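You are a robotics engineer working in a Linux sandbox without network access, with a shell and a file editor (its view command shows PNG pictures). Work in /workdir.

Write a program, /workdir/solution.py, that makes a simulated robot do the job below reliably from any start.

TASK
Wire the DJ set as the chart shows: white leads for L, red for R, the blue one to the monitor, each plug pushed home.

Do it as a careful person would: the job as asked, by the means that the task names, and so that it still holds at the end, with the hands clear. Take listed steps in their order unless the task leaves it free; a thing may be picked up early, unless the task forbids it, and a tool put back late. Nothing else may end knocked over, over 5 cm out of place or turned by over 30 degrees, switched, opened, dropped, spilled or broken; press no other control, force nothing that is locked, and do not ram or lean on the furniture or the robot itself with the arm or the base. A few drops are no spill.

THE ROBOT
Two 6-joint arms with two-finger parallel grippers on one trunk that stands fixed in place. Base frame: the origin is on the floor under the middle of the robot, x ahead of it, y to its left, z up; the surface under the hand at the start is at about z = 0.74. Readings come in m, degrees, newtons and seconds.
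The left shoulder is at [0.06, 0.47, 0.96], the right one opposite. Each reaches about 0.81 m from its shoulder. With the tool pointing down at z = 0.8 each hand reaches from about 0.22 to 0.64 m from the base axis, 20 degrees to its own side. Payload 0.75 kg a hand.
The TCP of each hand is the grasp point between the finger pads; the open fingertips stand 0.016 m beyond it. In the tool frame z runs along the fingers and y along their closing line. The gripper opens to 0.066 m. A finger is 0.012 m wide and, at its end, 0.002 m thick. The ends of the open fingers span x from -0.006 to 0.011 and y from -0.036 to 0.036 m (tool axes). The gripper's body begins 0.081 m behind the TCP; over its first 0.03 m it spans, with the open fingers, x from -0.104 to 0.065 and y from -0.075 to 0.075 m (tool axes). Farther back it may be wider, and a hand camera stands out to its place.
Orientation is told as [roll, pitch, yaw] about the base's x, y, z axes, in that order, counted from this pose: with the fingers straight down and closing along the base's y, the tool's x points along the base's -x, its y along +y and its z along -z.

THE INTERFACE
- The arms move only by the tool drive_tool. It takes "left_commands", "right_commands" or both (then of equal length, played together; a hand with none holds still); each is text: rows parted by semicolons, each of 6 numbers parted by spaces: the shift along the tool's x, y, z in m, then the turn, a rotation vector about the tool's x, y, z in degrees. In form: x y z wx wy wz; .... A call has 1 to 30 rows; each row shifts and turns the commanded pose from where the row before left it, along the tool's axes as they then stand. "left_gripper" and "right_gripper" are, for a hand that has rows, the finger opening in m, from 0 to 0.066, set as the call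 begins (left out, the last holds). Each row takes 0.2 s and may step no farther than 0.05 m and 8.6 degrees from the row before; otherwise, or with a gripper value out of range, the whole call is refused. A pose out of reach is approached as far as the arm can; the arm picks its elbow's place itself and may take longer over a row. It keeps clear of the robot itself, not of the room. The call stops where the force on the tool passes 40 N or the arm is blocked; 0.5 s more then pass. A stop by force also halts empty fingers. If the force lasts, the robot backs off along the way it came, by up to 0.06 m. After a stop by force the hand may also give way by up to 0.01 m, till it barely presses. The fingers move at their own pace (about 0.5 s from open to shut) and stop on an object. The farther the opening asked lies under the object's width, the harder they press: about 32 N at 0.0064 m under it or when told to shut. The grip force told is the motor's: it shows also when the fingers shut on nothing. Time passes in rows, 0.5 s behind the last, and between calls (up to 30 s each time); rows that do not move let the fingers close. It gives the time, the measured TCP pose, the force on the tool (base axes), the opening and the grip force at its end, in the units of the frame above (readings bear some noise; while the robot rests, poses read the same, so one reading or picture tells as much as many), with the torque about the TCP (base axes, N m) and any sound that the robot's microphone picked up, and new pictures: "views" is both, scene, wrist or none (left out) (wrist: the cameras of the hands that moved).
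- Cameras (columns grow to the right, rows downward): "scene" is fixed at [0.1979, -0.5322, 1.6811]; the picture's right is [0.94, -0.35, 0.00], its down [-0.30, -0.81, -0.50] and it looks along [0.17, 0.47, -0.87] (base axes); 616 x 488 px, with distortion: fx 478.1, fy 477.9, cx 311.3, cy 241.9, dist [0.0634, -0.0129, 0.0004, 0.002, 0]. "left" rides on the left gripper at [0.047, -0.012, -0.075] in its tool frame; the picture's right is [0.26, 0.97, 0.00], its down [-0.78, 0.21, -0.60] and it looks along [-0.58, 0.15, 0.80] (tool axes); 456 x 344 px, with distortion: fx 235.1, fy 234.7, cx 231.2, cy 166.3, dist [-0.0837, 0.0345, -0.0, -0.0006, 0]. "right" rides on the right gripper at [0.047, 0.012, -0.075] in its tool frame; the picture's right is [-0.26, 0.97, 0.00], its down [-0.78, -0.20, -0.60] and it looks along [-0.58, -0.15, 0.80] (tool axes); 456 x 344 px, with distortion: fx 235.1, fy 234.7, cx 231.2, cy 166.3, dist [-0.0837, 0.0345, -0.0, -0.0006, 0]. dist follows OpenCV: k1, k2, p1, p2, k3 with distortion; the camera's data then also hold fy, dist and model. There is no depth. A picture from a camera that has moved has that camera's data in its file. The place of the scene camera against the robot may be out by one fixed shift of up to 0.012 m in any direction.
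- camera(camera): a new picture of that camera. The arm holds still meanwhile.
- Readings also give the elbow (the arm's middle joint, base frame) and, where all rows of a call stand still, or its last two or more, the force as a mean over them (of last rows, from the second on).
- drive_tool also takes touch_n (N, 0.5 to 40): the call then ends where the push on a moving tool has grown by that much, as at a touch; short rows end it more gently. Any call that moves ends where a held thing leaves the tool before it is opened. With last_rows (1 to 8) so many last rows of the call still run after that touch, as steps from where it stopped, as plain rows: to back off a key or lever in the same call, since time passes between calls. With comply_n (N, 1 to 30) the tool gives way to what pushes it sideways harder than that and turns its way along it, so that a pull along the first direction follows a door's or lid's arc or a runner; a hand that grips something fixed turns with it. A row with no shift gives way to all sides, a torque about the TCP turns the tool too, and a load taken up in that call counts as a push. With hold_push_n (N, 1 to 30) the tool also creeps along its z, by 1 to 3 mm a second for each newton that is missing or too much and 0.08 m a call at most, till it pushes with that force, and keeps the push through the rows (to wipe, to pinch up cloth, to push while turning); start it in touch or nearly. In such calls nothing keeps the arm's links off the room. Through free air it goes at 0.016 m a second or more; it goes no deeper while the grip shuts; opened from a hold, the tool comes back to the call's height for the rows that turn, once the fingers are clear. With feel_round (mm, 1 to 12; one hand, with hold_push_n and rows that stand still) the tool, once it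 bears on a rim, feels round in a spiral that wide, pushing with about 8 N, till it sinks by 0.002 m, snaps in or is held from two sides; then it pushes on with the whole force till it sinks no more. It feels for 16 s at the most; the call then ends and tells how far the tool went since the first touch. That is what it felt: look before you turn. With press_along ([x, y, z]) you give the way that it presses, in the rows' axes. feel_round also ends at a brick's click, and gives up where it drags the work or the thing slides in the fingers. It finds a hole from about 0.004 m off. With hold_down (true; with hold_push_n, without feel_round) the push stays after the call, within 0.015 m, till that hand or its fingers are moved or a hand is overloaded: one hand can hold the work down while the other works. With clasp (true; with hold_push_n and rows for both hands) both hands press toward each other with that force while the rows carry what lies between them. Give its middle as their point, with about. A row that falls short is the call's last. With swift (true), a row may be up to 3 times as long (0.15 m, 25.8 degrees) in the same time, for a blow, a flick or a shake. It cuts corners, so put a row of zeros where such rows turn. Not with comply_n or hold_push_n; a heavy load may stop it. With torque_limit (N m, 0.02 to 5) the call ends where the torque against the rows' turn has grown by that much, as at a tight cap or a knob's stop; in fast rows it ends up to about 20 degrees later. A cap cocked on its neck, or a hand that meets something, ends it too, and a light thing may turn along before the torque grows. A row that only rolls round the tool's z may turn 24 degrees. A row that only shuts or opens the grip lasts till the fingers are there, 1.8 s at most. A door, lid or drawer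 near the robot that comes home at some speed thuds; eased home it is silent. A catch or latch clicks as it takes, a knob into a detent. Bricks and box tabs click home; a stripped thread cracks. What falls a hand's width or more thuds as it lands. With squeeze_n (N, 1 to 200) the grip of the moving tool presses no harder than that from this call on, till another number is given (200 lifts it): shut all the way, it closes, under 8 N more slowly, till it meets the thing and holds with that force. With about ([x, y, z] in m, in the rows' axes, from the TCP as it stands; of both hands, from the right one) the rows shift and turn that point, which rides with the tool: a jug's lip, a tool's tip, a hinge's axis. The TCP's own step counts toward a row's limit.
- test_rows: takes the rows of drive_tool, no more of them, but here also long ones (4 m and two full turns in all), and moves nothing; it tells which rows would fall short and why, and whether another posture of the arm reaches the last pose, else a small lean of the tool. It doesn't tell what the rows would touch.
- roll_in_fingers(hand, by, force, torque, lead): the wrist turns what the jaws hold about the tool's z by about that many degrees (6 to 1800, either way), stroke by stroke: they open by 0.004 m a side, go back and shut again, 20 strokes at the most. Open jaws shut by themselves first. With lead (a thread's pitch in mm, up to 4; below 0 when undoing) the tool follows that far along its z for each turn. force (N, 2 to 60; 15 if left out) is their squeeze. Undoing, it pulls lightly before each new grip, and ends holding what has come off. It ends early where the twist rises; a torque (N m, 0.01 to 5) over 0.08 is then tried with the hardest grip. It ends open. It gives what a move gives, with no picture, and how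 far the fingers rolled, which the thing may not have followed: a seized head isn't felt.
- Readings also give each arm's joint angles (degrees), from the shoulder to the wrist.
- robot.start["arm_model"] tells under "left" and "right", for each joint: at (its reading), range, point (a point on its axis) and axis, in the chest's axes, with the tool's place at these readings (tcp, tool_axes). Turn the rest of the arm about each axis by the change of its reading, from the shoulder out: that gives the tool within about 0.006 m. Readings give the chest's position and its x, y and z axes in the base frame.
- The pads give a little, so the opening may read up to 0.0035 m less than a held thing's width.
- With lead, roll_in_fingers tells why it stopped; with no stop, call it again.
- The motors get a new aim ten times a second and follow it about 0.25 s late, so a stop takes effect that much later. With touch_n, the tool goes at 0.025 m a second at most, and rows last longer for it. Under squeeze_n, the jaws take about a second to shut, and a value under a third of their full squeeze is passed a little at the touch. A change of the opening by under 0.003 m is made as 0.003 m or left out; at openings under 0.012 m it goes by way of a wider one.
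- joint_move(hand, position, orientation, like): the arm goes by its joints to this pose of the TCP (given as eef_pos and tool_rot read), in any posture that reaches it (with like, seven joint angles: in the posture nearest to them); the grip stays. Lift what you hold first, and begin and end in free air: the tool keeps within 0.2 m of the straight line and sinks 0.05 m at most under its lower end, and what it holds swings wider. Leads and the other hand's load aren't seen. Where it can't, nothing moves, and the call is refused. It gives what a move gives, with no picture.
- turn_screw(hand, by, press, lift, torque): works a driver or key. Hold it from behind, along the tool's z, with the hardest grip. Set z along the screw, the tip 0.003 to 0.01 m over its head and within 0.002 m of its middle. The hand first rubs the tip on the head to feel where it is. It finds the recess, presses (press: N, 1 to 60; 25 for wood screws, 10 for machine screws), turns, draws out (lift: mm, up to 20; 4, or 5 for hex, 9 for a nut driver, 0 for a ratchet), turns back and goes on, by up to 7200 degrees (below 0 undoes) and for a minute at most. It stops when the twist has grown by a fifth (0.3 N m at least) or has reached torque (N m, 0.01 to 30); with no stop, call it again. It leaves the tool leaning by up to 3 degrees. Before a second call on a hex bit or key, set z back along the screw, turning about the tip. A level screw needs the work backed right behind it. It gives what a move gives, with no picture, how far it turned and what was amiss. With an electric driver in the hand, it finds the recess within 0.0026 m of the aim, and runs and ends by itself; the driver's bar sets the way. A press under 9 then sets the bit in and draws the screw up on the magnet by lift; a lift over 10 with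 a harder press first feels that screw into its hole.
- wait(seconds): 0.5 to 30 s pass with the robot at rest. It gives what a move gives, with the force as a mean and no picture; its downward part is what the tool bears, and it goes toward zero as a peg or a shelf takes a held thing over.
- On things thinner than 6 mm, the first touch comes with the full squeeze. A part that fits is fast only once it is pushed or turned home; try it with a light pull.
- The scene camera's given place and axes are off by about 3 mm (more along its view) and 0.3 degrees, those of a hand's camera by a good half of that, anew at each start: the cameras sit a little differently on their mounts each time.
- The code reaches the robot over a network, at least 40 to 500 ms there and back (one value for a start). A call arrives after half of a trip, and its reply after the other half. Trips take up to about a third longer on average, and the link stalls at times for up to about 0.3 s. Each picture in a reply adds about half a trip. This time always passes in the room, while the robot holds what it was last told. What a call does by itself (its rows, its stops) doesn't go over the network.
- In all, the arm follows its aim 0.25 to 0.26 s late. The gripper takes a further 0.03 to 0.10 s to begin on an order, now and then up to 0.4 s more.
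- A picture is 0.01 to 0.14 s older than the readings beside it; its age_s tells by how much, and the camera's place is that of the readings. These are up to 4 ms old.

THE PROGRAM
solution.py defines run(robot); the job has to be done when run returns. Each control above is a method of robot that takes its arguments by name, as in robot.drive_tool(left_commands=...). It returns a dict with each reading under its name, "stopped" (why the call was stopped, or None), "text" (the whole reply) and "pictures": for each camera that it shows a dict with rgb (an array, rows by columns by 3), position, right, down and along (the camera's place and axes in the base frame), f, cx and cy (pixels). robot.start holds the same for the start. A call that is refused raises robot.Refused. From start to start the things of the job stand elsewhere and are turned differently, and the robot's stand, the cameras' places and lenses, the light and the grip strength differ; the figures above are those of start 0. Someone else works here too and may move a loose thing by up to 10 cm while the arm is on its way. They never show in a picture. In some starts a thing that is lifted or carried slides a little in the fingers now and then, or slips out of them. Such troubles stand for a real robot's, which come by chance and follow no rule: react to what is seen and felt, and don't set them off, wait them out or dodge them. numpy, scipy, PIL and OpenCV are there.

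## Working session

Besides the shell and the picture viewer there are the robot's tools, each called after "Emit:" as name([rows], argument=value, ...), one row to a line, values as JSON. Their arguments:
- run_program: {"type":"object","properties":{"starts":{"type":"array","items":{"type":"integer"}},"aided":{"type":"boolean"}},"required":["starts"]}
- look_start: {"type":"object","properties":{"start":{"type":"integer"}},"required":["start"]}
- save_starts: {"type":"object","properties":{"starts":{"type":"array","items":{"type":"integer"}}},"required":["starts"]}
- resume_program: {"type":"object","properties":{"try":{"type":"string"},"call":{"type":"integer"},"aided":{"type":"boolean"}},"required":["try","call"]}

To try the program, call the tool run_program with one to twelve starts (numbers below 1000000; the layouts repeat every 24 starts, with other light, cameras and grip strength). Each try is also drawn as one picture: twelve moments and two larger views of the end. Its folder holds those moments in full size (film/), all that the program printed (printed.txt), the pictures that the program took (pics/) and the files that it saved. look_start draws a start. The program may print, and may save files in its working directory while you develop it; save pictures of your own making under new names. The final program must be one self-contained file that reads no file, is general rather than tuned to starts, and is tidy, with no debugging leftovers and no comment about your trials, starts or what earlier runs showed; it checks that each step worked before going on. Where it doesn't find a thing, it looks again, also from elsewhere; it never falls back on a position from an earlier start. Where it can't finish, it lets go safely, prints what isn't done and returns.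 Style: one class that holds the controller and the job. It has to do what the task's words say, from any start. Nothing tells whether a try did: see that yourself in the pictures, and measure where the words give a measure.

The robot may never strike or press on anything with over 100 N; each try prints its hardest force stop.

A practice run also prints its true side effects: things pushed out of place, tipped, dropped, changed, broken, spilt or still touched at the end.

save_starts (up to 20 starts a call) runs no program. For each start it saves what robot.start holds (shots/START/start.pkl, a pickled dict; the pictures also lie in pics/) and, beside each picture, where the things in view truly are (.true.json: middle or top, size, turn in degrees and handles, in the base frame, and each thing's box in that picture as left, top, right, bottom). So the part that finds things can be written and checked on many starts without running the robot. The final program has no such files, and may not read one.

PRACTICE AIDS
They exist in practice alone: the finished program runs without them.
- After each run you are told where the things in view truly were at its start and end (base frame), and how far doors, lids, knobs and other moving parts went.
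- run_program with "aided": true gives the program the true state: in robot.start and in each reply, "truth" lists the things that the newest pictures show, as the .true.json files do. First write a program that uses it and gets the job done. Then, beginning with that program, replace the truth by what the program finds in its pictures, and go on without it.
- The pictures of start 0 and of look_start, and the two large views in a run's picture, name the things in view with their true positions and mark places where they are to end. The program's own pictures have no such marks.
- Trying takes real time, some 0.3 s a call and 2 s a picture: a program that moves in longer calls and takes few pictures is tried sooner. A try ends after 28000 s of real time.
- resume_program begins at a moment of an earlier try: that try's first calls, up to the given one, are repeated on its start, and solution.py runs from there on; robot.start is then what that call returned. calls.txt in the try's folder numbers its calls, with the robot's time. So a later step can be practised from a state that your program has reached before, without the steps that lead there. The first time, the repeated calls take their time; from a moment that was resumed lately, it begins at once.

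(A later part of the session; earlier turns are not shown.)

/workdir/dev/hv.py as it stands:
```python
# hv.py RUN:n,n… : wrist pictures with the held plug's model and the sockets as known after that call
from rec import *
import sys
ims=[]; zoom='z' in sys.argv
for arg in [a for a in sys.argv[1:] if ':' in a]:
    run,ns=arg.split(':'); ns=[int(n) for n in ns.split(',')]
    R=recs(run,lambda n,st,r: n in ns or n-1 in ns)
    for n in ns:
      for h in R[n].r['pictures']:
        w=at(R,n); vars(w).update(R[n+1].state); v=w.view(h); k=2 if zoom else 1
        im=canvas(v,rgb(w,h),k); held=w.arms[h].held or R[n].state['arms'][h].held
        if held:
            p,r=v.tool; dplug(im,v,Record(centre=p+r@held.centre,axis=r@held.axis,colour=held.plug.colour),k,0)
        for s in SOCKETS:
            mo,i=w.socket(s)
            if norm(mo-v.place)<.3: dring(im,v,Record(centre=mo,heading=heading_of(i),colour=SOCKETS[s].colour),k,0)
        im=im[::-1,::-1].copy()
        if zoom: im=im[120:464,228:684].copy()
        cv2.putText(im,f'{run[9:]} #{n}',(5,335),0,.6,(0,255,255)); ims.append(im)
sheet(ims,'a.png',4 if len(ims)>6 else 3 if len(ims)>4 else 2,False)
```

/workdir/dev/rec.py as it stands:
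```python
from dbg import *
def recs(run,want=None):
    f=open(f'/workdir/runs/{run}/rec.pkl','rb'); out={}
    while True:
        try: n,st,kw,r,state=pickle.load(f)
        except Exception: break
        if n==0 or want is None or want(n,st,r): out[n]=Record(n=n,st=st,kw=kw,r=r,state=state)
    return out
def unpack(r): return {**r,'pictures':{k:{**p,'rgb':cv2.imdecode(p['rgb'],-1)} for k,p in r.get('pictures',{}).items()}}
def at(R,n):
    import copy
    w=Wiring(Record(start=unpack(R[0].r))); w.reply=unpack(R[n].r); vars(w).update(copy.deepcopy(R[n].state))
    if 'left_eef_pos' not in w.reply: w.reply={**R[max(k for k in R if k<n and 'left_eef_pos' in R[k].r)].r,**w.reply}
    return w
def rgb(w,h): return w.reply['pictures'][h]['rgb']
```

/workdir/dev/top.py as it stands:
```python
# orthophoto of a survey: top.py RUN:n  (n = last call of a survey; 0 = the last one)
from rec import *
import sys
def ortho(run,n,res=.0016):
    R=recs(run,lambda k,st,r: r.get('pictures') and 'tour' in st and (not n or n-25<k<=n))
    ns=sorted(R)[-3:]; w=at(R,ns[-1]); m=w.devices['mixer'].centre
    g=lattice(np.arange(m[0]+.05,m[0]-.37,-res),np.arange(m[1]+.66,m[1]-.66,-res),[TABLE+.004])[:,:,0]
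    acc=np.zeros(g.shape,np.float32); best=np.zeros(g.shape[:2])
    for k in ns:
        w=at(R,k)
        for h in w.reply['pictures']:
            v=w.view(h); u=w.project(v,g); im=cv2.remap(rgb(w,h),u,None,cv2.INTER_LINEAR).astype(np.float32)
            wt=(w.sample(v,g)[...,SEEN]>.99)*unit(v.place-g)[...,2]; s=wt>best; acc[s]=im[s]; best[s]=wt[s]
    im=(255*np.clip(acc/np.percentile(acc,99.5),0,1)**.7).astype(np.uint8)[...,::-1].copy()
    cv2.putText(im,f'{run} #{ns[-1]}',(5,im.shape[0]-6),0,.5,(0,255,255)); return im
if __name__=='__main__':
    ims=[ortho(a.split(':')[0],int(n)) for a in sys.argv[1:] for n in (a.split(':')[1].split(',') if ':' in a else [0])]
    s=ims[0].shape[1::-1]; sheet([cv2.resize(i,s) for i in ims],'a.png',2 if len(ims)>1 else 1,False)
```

```bash
cd /workdir/dev; python3 top.py 029_start21:66,78,81,134,146,0; sed -n '/^#78 /,/^#135 /p' ../runs/029_start21/log.txt | grep -v "err " | sed -E 's/ (MON|aR|1R|BOO|mR|2R|bR|pR):[-0-9,?]+//g; s/ F\[[^]]*\]//g; s/ o6[0-9.]+//g' | cut -c1-150 | head -110
```

```text
#78 t245.2 draw_out>survey>tour>move l[ 241.3  101.  1007. ] r[ 241.9 -491.7  997.5] PIC  
  NOTE aL:388,205,92 1L:398,-343,-89 mL:461,145,88 2L:344,-78,81 bL:319,-627,-89 pL:457,-404,-91
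== NEXT #78 draw missing
#79 t251.1 draw_out>take>pick>travel>move l[312.8 322.1 828. ] o39.7 PIC  
  NOTE
  spot [-5. 26.] False
#80 t252.9 draw_out>take>pick>move l[317.6 345.3 787.7] o25.6 PIC  
#81 t255.3 draw_out>take>pick>feel l[314.9 342.5 761. ] o25.8   
#82 t256.7 draw_out>take>pick>grip l[314.8 342.3 761. ] o12.6   
#83 t258.4 draw_out>take>pick>lift>move l[313.8 342.2 813.6] o12.6 PIC  
  held True [ 0.1 -0.  12.2] tilt 30.2 yaw -0.1 tip [-40.8  -0.1  36. ] share 0.87
#84 t262.4 draw_out>lay_down>travel>move l[330.3 541.7 781.7] o12.6   
#85 t264.2 draw_out>lay_down>feel l[329.5 542.9 760.6] o12.6   
#86 t266.5 draw_out>lay_down>release>grip l[328.5 543.  760.4] o25.0   
#87 t269.1 draw_out>lay_down>release>move l[325.9 517.9 857.7] o25.8   
== LAID mate
#88 t273.4 draw_out>survey>tour>move l[ 233.1  424.4 1002.5] r[ 236.2 -104.1 1007.3] PIC  
#89 t275.5 draw_out>survey>tour>move l[ 238.   264.5 1002.9] r[ 237.4 -302.6  999.3] PIC  
#90 t277.7 draw_out>survey>tour>move l[ 240.9  102.2 1005.2] r[ 239.8 -491.9  996.8] PIC  
  NOTE aL:388,205,91 1L:398,-343,-88 mL:460,144,89 2L:344,-78,81? bL:314,-493,-86 pL:457,-404,-91
#91 t282.4 draw_out>survey>look_at>travel>move l[ 233.6  426.1 1000.8]   
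#92 t285.8 draw_out>survey>look_at>travel>move r[ 277.5 -105.9  970.3] PIC  
  NOTE
#93 t287.6 draw_out>survey>look_at>travel>move r[ 273.2 -171.3  969. ] PIC  
  NOTE aL:388,205,91 1L:398,-343,-89 mL:460,144,89 2L:344,-78,81? bL:314,-493,-86 pL:457,-404,-91
#94 t291.7 draw_out>survey>tour>move l[331.3 461.9 985.1] r[305.3 -41.2 985.9] PIC  
#95 t293.7 draw_out>survey>tour>move l[337.8 315.1 983.8] r[ 340.1 -191.   986.3] PIC  
#96 t295.7 draw_out>survey>tour>move l[336.8 173.1 987.3] r[ 341.8 -362.2  979.7] PIC  
#97 t297.8 draw_out>survey>tour>move l[313.3  45.9 985. ] r[ 342.7 -535.9  977.5] PIC  
  NOTE aL:387,205,90 1L:398,-343,-89 mL:460,144,89 2L:344,-78,81? bL:314,-493,-86 pL:457,-403,-90
#98 t306.1 draw_out>survey>look_at>travel>move l[ 233.5  423.3 1001.8]   
#99 t309.2 draw_out>survey>look_at>travel>move r[323.9 -99.5 974. ] PIC  
  NOTE aL:387,205,90 1L:398,-343,-89 mL:460,144,89 2L:344,-78,81? bL:314,-493,-86 pL:457,-403,-90
#100 t317.6 draw_out>survey>tour>move l[330.6 419.3 961.6] r[ 306.1 -125.7  940.4] PIC  
#101 t323.0 draw_out>survey>tour>move l[354.6 282.8 941.7] r[ 337.9 -156.6  941. ] PIC  
#102 t325.0 draw_out>survey>tour>move l[341.3 147.3 942.2] r[ 358.7 -318.6  940.5] PIC  
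#103 t330.5 draw_out>survey>tour>move l[309.5 118.2 944.2] r[ 338.2 -481.5  960.7] PIC  
  NOTE aL:388,205,91 1L:398,-343,-89 mL:460,144,89 2L:344,-78,81? bL:314,-493,-86 pL:457,-403,-90
#104 t342.3 draw_out>survey>look_at>travel>move l[ 231.6  426.3 1001.6]   
#105 t345.3 draw_out>survey>look_at>travel>move r[ 213.3 -252.6  970. ] PIC  
  NOTE aL:388,205,91 1L:398,-343,-89 mL:460,144,89 2L:344,-78,81? bL:314,-493,-86 pL:457,-403,-90
== NEXT #105 bL:314,-493,-86 draw missing 2L:344,-78,81?
#106 t354.2 draw_out>take>pick>travel>move r[ 242.4 -493.9  996.4]   
#107 t358.8 draw_out>take>pick>travel>move l[327.2 523.8 827.7] o39.7 PIC  
  NOTE
  spot [-5. 26.] False
#108 t360.6 draw_out>take>pick>move l[329.  540.7 787. ] o25.8 PIC  
#109 t362.7 draw_out>take>pick>feel l[329.  542.3 761.4] o25.8   
#110 t364.2 draw_out>take>pick>grip l[329.4 542.3 761.4] o12.6   
#111 t365.8 draw_out>take>pick>lift>move l[325.1 540.5 812.1] o12.6 PIC  
  held True [-0.1  0.1 13.1] tilt 29.9 yaw 0.0 tip [-41.1   0.1  36.6] share 0.69
#112 t371.2 draw_out>take>pick>travel>move r[ 313.8 -462.7  825.9] o39.7 PIC  
  NOTE aL:388,205,91 1L:398,-343,-89 mL:460,144,89 2L:314,-493,-87 bL:314,-493,-86? pL:457,-403,-90
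!! #112 Setback: a white plug is not where it was
#113 t378.9 let_go>lay_down>travel>move r[ 242.9 -494.1  998.9] o39.7   
#114 t380.5 let_go>lay_down>travel>move l[329.2 541.8 781.2] o12.6   
#115 t382.2 let_go>lay_down>feel l[330.4 543.7 762.5] o12.6   
#116 t384.0 let_go>lay_down>release>grip l[330.1 543.4 762.4] o25.8   
#117 t386.9 let_go>lay_down>release>move l[328.4 518.4 859.8] o25.8   
== LAID mate
#118 t391.3 survey>tour>move l[ 233.7  425.9 1004.7] r[ 237.9 -102.2 1005.1] PIC  
#119 t393.3 survey>tour>move l[ 235.1  262.1 1002.5] r[ 237.9 -298.8 1000. ] PIC  
#120 t395.5 survey>tour>move l[ 243.6  101.7 1005.7] r[ 238.4 -490.9  998.1] PIC  
  NOTE aL:387,205,90 1L:397,-343,-90 mL:461,144,88 2L:314,-493,-86 bL:314,-493,-86? pL:457,-403,-92
#121 t400.1 survey>look_at>travel>move l[ 234.1  424.7 1006. ]   
#122 t401.6 survey>look_at>travel>move r[ 282.6 -486.5  967.3] PIC  
  NOTE aL:387,205,90 1L:397,-343,-90 mL:461,144,88 2L:314,-493,-86 bL:314,-493,-86? pL:457,-403,-92
#123 t406.4 survey>tour>move l[332.3 464.5 983.7] r[304.3 -42.  984.7] PIC  
#124 t408.4 survey>tour>move l[331.3 316.5 984. ] r[ 338.9 -194.   982.9] PIC  
#125 t410.4 survey>tour>move l[337.6 170.9 985. ] r[ 340.  -361.9  979.6] PIC  
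#126 t412.4 survey>tour>move l[311.9  46.  986.1] r[ 340.7 -535.7  981.4] PIC  
  NOTE aL:387,205,91 1L:398,-343,-89 mL:460,144,90 2L:314,-493,-86 bL:314,-493,-86? pL:457,-403,-91
#127 t421.1 survey>look_at>travel>move l[ 231.   422.9 1006.1]   
#128 t422.4 survey>look_at>travel>move r[ 288.1 -487.7  968.4] PIC  
  NOTE aL:387,205,91 1L:398,-343,-89 mL:460,144,90 2L:314,-493,-86 bL:314,-493,-86? pL:457,-403,-91
#129 t430.1 survey>tour>move l[331.1 418.8 959.3] r[ 307.1 -124.5  942.5] PIC  
#130 t435.6 survey>tour>move l[358.6 282.  943.4] r[ 338.2 -158.9  941.7] PIC  
#131 t437.6 survey>tour>move l[339.3 147.1 945.4] r[ 359.5 -319.1  939.7] PIC  
#132 t443.1 survey>tour>move l[309.2 118.8 941.6] r[ 336.7 -478.5  960.2] PIC  
  NOTE aL:388,205,91 1L:398,-343,-89 mL:460,144,90 2L:314,-493,-86 bL:314,-493,-86? pL:457,-403,-91
#133 t455.9 survey>look_at>travel>move l[ 232.9  425.2 1002.8]   
#134 t459.2 survey>look_at>travel>move r[ 280.9 -489.8  968.8] PIC  
  NOTE aL:388,205,91 1L:398,-343,-89 mL:460,144,90 2L:314,-493,-86 bL:314,-493,-86? pL:457,-403,-91
== NEXT #134 draw missing bL:314,-493,-86?
#135 t470.3 draw_out>take>pick>travel>move r[ 371.1 -168.9  827.4] o39.7 PIC  
```

View /workdir/v/a.png

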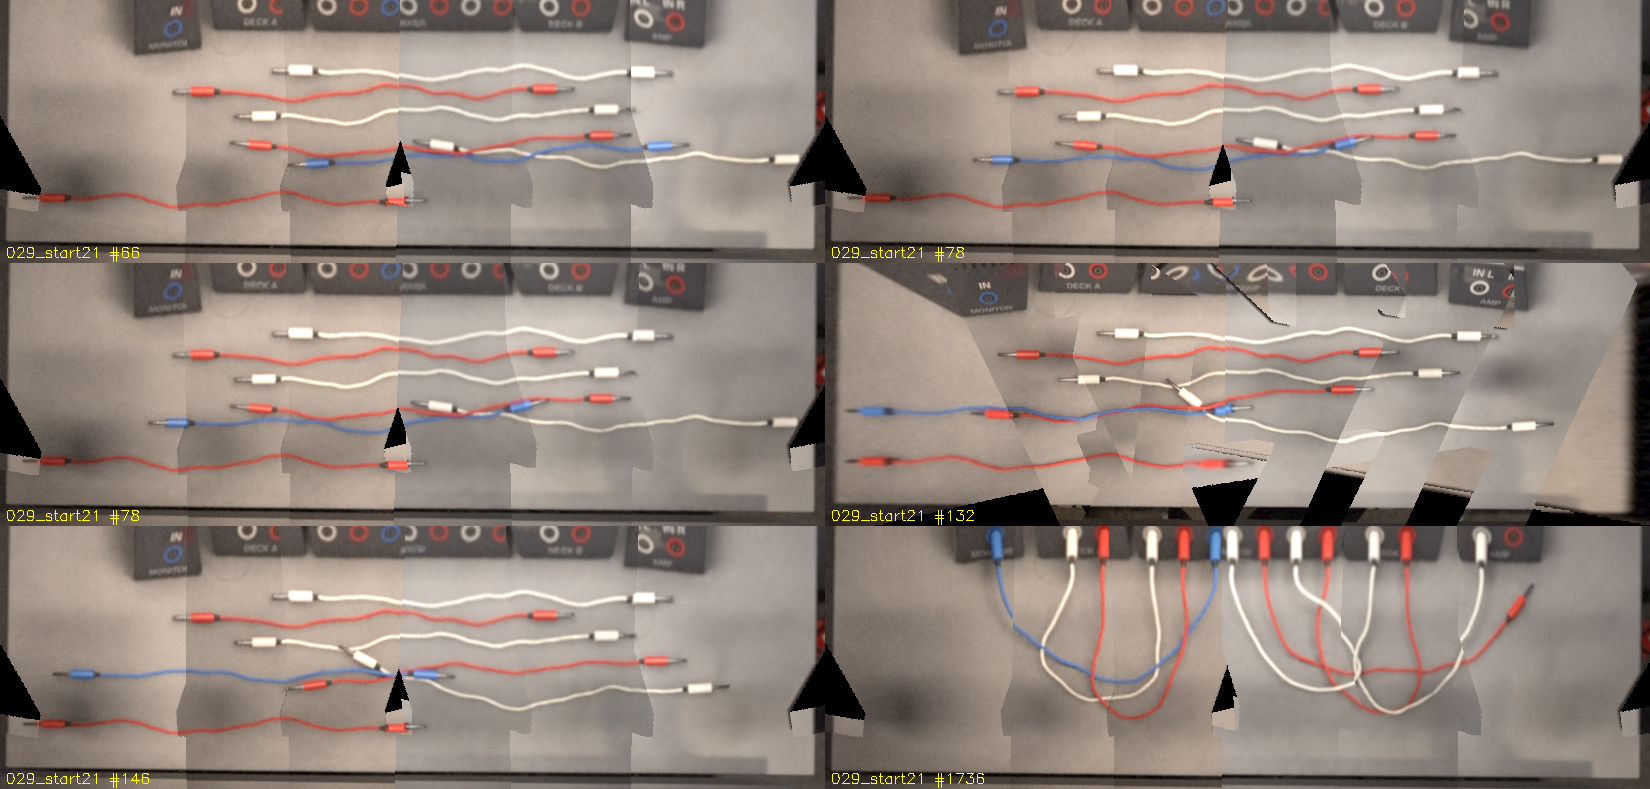

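```bash
cd /workdir/dev; python3 top.py 029_start21:261,352,449,478,511,545; sed -n '/^#799 /,/^#860 /p' ../runs/029_start21/log.txt | grep -v "err " | cut -c1-150 | head -90
```

```text
#799 t1912.5 survey>find_devices>look_at>travel>move r[ 357.5 -450.7  968.5] F[-6 -1 -2] o65.9 PIC  
  locate AMP IN R False [ 514.  -466.6  784.3] -6
== NEXT #799 pR:392,-521,-73 ease 0.86 missing
#800 t1914.3 look_at>travel>move r[ 296.5 -464.8  969.7] F[4 1 2] o65.9 PIC  
  locate AMP IN R False [ 514.  -466.6  784.3] -6
#801 t1915.5 find_devices>look_at>travel>move r[ 297.9 -453.7  972.8] F[-4  0 -2] o65.9 PIC  
  locate AMP IN R False [ 514.  -466.6  784.3] -6
#802 t1916.7 find_devices>look_at>travel>move r[ 282.  -454.4  969.9] F[6 0 1] o65.9 PIC  
  locate AMP IN R False [ 514.  -466.6  784.3] -6
#803 t1918.3 find_devices>look_at>travel>move r[ 356.9 -449.4  971.2] F[-4  0 -2] o65.9 PIC  
  locate AMP IN R False [ 514.  -466.6  784.3] -6
#804 t1922.6 pick>travel>move r[ 389.4 -491.8  824.6] F[1 0 2] o40.0 PIC  
  NOTE pR:393,-522,-73
  spot [-5. 26.] False
#805 t1924.4 pick>move r[ 397.8 -509.8  786.9] F[-4  0  2] o25.9 PIC  
#806 t1926.8 pick>feel r[ 399.5 -511.2  759.7] F[-4  1  3] o25.9   
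#807 t1928.2 pick>grip r[ 400.4 -511.8  760. ] F[-4  1  2] o12.6   
#808 t1929.9 pick>lift>move r[ 401.9 -512.7  815.9] F[-1  0 -5] o12.6 PIC  
  held True [ 0.3  1.4 13. ] tilt 18.0 yaw 0.5 tip [-44.7   1.8  27.6] share 0.93
#809 t1934.1 line_up>travel>move r[ 396.3 -434.5  794.9] F[1 1 3] o12.6 PIC  
  held True [ 0.3  1.4 13. ] tilt 18.0 yaw 0.5 tip [-44.7   1.9  27.6] share 0.89
  ring AMP IN R True [ 525.1 -476.6  782.3] -6.0 share 1.00 1
#810 t1936.7 line_up>move r[ 449.4 -455.   792.2] F[-4  0  2] o12.6 PIC  
  held True [ 0.2  1.4 13. ] tilt 17.9 yaw 0.5 tip [-44.8   1.9  27.6] share 0.75
  ring AMP IN R True [ 525.9 -476.9  782. ] -6.0 share 1.00 2
#811 t1938.4 line_up>move r[ 464.4 -461.4  797.5] F[-5  0  0] o12.6 PIC  
  held True [ 0.2  1.4 13. ] tilt 17.9 yaw 0.5 tip [-44.8   1.9  27.5] share 0.81
  ring AMP IN R True [ 525.3 -476.4  782.1] -6.0 share 1.00 3
  tip gap 11.6 miss [0.  0.4 0.7] -> -0.24434609527920614
#812 t1939.8 enter>move r[ 471.  -463.2  797.9] F[-5 -1  1] o12.6   
#813 t1941.4 enter>feel r[ 478.  -462.6  798. ] F[-6  0  0] o12.6   
#814 t1942.6 enter>push r[ 481.5 -462.6  798. ] F[-6  0  1] o12.6   
  tip gap -6.1 miss [0.1 0.9 0.2] force 0
#815 t1943.9 enter>push r[ 482.4 -463.   797.8] F[-13   1   4] o12.6   
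  tip gap -6.9 miss [ 0.1  0.6 -0.4] force 0
#816 t1945.1 enter>push r[ 482.6 -463.2  798. ] F[-16   0   4] o12.6   
  tip gap -7.0 miss [ 0.1  0.5 -0.6] force 4
#817 t1946.4 enter>push r[ 482.7 -463.2  798. ] F[-17   1   4] o12.6   
  tip gap -7.1 miss [ 0.1  0.5 -0.7] force 4
#818 t1947.6 enter>push r[ 482.8 -463.2  797.9] F[-20   2   4] o12.6   
  tip gap -7.1 miss [ 0.   0.4 -0.8] force 8
#819 t1948.9 enter>push r[ 483.4 -463.5  797.6] F[-22   2   4] o12.6   
  tip gap -7.8 miss [ 0.   0.2 -1.1] force 12
#820 t1950.5 enter>move r[ 463.8 -459.3  796.2] F[ 5  1 -3] o12.6 PIC  
  held True [ 0.2  1.4 13. ] tilt 17.9 yaw 0.5 tip [-44.8   1.8  27.5] share 0.69
  ring AMP IN R True [ 524.7 -476.1  782.2] -6.0 share 0.91 1
#821 t1952.5 enter>move r[ 474.2 -462.3  797.1] F[-4  0  1] o12.6   
#822 t1954.6 enter>move r[ 472.5 -464.3  796.3] F[-6  0  1] o12.6   
#823 t1956.7 enter>move r[ 473.1 -462.8  795.8] F[-5  0  2] o12.6   
#824 t1958.5 enter>feel r[ 480.3 -463.2  796.4] F[-5  0  2] o12.6   
#825 t1959.8 enter>push r[ 482.6 -463.3  796.5] F[-8  2  2] o12.6   
  tip gap -4.2 miss [0.1 1.1 0.4] force 0
#826 t1961.1 enter>push r[ 483.1 -463.5  796. ] F[-14   1   7] o12.6   
  tip gap -4.5 miss [ 0.1  0.7 -0.6] force 0
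#827 t1962.4 enter>push r[ 483.4 -463.5  795.8] F[-20   2   8] o12.6   
  tip gap -4.7 miss [ 0.1  0.8 -1. ] force 4
#828 t1963.7 enter>push r[ 483.4 -463.6  795.7] F[-21   3   7] o12.6   
  tip gap -4.7 miss [ 0.1  0.7 -1.1] force 4
#829 t1964.9 enter>push r[ 483.5 -463.6  795.7] F[-23   2   5] o12.6   
  tip gap -4.8 miss [ 0.1  0.7 -1.2] force 8
#830 t1966.2 enter>push r[ 483.8 -463.9  795.7] F[-24   4   4] o12.6   
  tip gap -5.1 miss [ 0.   0.4 -1.3] force 12
#831 t1967.9 enter>move r[ 465.2 -462.4  794.5] F[ 5  2 -3] o12.6 PIC  
  held True [ 0.3  1.3 12.7] tilt 15.6 yaw 0.3 tip [-45.2   1.6  25.4] share 0.81
  ring AMP IN R True [ 526.1 -476.7  782. ] -6.0 share 0.75 1
#832 t1969.8 enter>move r[ 475.3 -464.5  799.6] F[-4  0  1] o12.6   
#833 t1971.9 enter>move r[ 474.5 -463.8  797.2] F[-4 -1  0] o12.6   
#834 t1973.7 enter>feel r[ 483.5 -463.9  797.3] F[-7  1  1] o12.6   
#835 t1975.0 enter>push r[ 484.1 -463.8  796.8] F[-12   1   5] o12.6   
  tip gap -3.2 miss [ 0.1  1.2 -1.6] force 0
#836 t1976.2 enter>push r[ 484.4 -463.8  796.6] F[-14   1   4] o12.6   
  tip gap -3.4 miss [ 0.1  1.2 -2.1] force 4
#837 t1977.5 enter>push r[ 484.5 -463.9  796.4] F[-18   2   4] o12.6   
  tip gap -3.5 miss [ 0.1  1.  -2.3] force 4
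#838 t1978.8 enter>push r[ 484.7 -464.2  796.3] F[-20   2   3] o12.6   
  tip gap -3.7 miss [ 0.1  0.7 -2.6] force 8
#839 t1980.1 enter>push r[ 484.9 -464.3  796.2] F[-22   3   2] o12.6   
  tip gap -3.9 miss [ 0.1  0.5 -2.7] force 12
#840 t1981.8 enter>move r[ 468.  -462.9  796.4] F[ 6  1 -3] o12.6 PIC  
  held True [ 0.3  1.5 12.4] tilt 13.2 yaw 0.4 tip [-45.7   1.8  23.1] share 0.75
  ring AMP IN R True [ 524.5 -476.1  782.3] -6.0 share 0.69 1
#841 t1983.6 enter>move r[ 474.9 -463.3  794.6] F[-5  0  2] o12.6   
#842 t1985.7 enter>move r[ 475.2 -464.3  792.7] F[-5  0  1] o12.6   
#843 t1987.7 enter>move r[ 474.2 -465.5  792.6] F[-6 -1  1] o12.6   
#844 t1989.5 enter>feel r[ 476.6 -465.7  791.1] F[-15   0   4] o12.6   
#845 t1990.8 enter>push r[ 476.6 -465.6  791.1] F[-12   0   2] o12.6   
  tip gap 3.4 miss [-0.2 -1.9 -3.7] force 0
#846 t1992.0 enter>push r[ 476.7 -465.6  791. ] F[-16   0   1] o12.6   
  tip gap 3.3 miss [-0.2 -1.9 -3.8] force 4
#847 t1993.5 enter>move r[ 464.7 -463.9  794.9] F[ 6  1 -3] o12.6 PIC  
```

View /workdir/v/a.png

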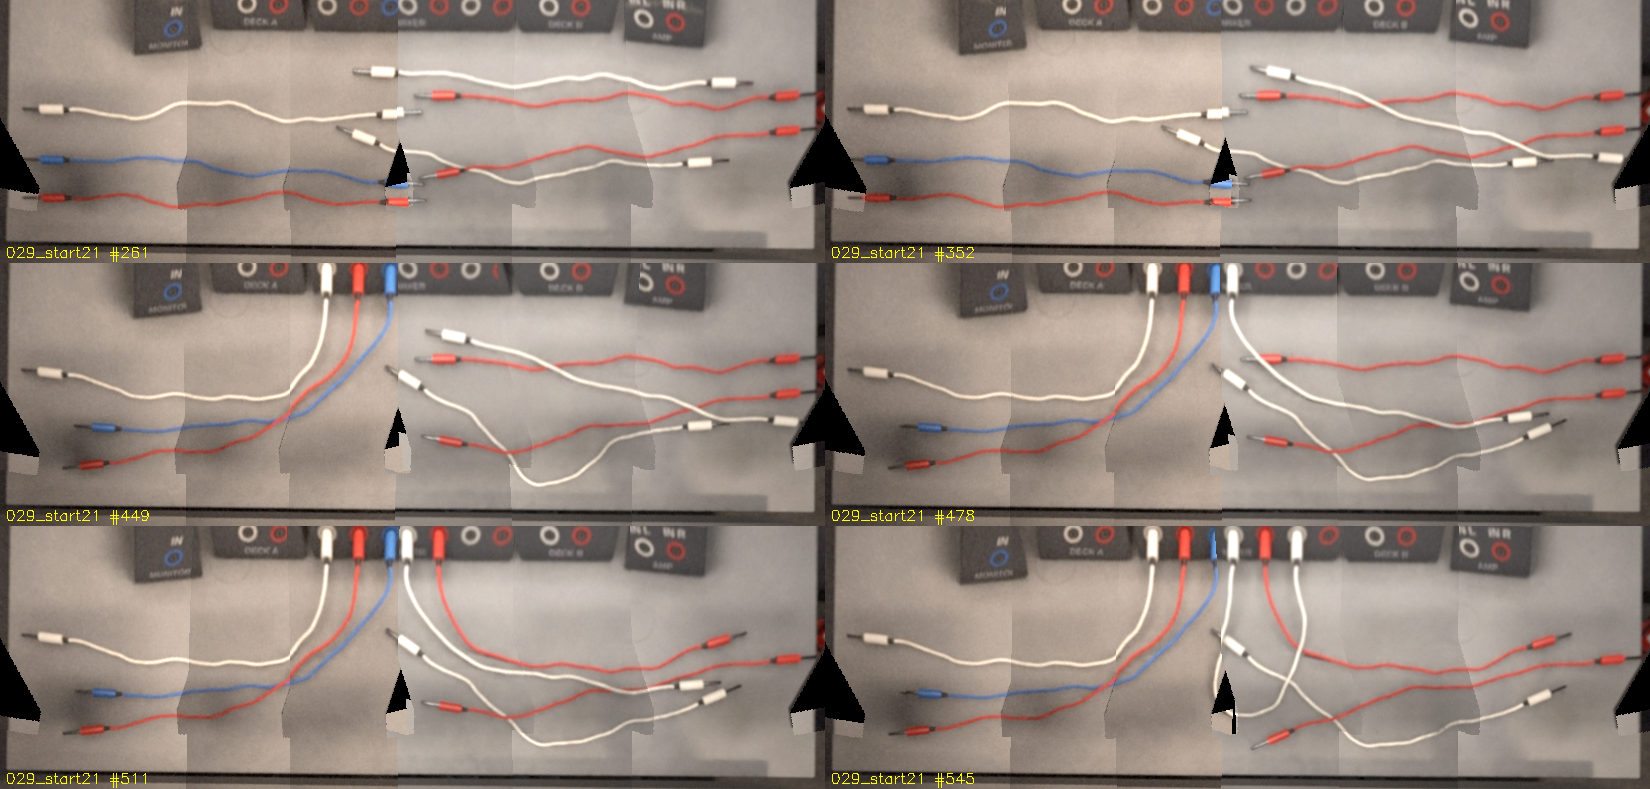

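```bash
cd /workdir/dev; sed -n '/^#738 /,/^#790 /p' ../runs/029_start21/log.txt | grep -v "err \|tour" | cut -c1-130 | grep -v "^#7[4-9].*\(pick\|line_up\|enter>move\)" | head -70; python3 hv.py 029_start21:739,799,800,809,811,847
```

```text
  NOTE pL:300,-527,-56 pR:392,-521,-73
== NEXT #738 pL:300,-527,-56 ease 0.84 missing
#739 t1814.5 look_at>travel>move l[ 234.9  427.2 1003. ] F[4 0 0] o65.8   
#740 t1815.9 look_at>travel>move r[ 290.1 -438.2  969.5] F[ 0 -2  3] o65.8 PIC  
  NOTE pL:301,-527,-57
  spot [-5. 20.] False
  held True [-0.6  1.2 14.6] tilt 24.0 yaw -0.1 tip [-43.8   1.1  33.9] share 0.83
  held True [-0.7  1.2 14.6] tilt 24.0 yaw -0.1 tip [-43.9   1.1  33.9] share 0.80
  ring AMP IN L True [ 503.6 -411.5  783.6] -6.0 share 1.00 1
  held True [-0.6  1.2 14.6] tilt 24.0 yaw -0.1 tip [-43.8   1.1  33.8] share 0.83
  ring AMP IN L True [ 505.3 -412.2  783.5] -6.0 share 1.00 2
  held True [-0.6  1.2 14.6] tilt 23.9 yaw -0.1 tip [-43.8   1.1  33.8] share 0.80
  ring AMP IN L True [ 504.8 -411.9  783.6] -6.0 share 1.00 3
  tip gap 11.0 miss [ 0.2  2.2 -0.2] -> -0.24434609527920614
#752 t1842.5 enter>feel r[ 451.8 -397.3  800.2] F[-5 -2  2] o12.6   
#753 t1843.8 enter>push r[ 454.9 -397.6  800.3] F[-6 -2  1] o12.6   
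  tip gap -5.5 miss [-0.  -0.3  0.1] force 0
#754 t1845.0 enter>push r[ 456.9 -398.2  799.2] F[-6 -3  0] o12.6   
  tip gap -7.4 miss [-0.1 -0.9 -1.3] force 0
#755 t1846.3 enter>push r[ 458.4 -398.5  799. ] F[-6 -2 -1] o12.6   
  tip gap -8.9 miss [-0.1 -0.8 -1.7] force 0
#756 t1847.5 enter>push r[ 460.8 -398.7  799.2] F[-7 -2 -1] o12.6   
  tip gap -11.3 miss [-0.1 -0.8 -1.5] force 4
#757 t1848.7 enter>push r[ 463.5 -398.9  799.9] F[-7 -2 -1] o12.6   
  tip gap -14.0 miss [-0.1 -0.7 -0.6] force 4
  tip gap -14.0 miss [-0.1 -0.7 -0.6] -> True
#758 t1850.1 push_home>push r[ 465.4 -398.8  799.5] F[-12  -1   1] o12.6   
  tip gap -15.9 miss [-0.1 -0.7 -1.1] force 4
#759 t1851.3 push_home>push r[ 466.6 -399.2  799.3] F[-13   0   3] o12.6   
  tip gap -17.1 miss [-0.1 -0.9 -1.4] force 4
#760 t1852.6 push_home>push r[ 468.8 -399.5  799.1] F[-14   1   1] o12.6   
  tip gap -19.3 miss [-0.1 -1.  -1.6] force 8
#761 t1853.8 push_home>push r[ 470.3 -399.7  799.1] F[-15  -1   0] o12.6   
  tip gap -20.7 miss [-0.1 -1.2 -1.6] force 8
#762 t1855.0 push_home>push r[ 472.  -399.7  799. ] F[-17   1   0] o12.6   
  tip gap -22.4 miss [-0.1 -1.2 -1.8] force 12
#763 t1856.3 push_home>push r[ 472.3 -399.7  799. ] F[-22  -1   2] o12.6   
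  tip gap -22.6 miss [-0.1 -1.1 -2. ] force 12
#764 t1857.6 push_home>push r[ 474.3 -399.6  798.9] F[-22   2  -1] o12.6   
  tip gap -24.6 miss [-0.1 -0.6 -2. ] force 16
#765 t1858.8 push_home>push r[ 476.1 -399.2  798.9] F[-21   3   0] o12.6   
  tip gap -26.4 miss [ 0.   0.1 -2. ] force 16
#766 t1860.1 push_home>push r[ 478.2 -398.8  799.1] F[-22   2  -2] o12.5   
  tip gap -28.4 miss [ 0.1  0.7 -1.8] force 16
#767 t1861.3 push_home>push r[ 481.9 -399.6  800. ] F[-15   1  -4] o12.5   
  tip gap -32.2 miss [ 0.   0.3 -0.9] force 16
#768 t1862.5 push_home>push r[ 487.  -400.2  799.6] F[-16   1  -5] o12.5   
  tip gap -37.3 miss [ 0.   0.2 -1.2] force 16
#769 t1863.6 push_home>ease_off r[ 486.9 -400.   799.4] F[ 1 -1 -7] o12.5 PIC  
  held True [-0.5  1.2 14.6] tilt 23.9 yaw -0.1 tip [-43.7   1.1  33.7] share 0.69
#770 t1865.3 push_home>push r[ 488.3 -400.4  799.2] F[-22   1  -2] o12.5   
  tip gap -26.7 miss [-0.  -0.2 -2.1] force 16
#771 t1866.5 push_home>push r[ 489.4 -402.8  799.2] F[-22   2   1] o12.5   
  tip gap -28.0 miss [-0.3 -2.5 -2.2] force 20
#772 t1867.8 push_home>push r[ 490.8 -405.3  798.9] F[-28   1  -1] o12.6   
  tip gap -29.6 miss [-0.5 -5.1 -2.6] force 24
#773 t1869.0 push_home>push r[ 491.9 -405.8  799. ] F[-30   1  -1] o12.6   
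  tip gap -30.7 miss [-0.6 -5.6 -2.4] force 24
#774 t1870.2 push_home>push r[ 494.  -410.4  798.8] F[-29   1  -4] o12.6   
  tip gap -33.2 miss [ -1.  -10.   -2.7] force 28
#775 t1871.5 push_home>push r[ 495.6 -411.5  798.8] F[-32   1  -2] o12.6   
  tip gap -34.9 miss [ -1.1 -10.9  -2.6] force 28
#776 t1872.5 push_home>ease_off r[ 495.3 -411.4  798.9] F[ 0 -1 -1] o12.8 PIC  
  held True [7.4 1.7 9.8] tilt 33.3 yaw -0.7 tip [-32.2   1.1  35.7] share 0.67
  tip gap -24.6 miss [ -1.3 -12.3  -8.7] -> None
#777 t1874.3 release>grip r[ 495.4 -410.8  798.5] F[ 3  1 -2] o25.8   
#778 t1877.0 release>move r[ 471.8 -385.3  894.6] F[ 0  0 -4] o25.8   
== RESULT AMP IN L in device [ 512.  -434.9  784.9]
#779 t1878.5 check>travel>move r[ 455.5 -397.7  835. ] F[-2  0  2] o49.8 PIC  
== INSPECT AMP IN L in gap -24.1
```

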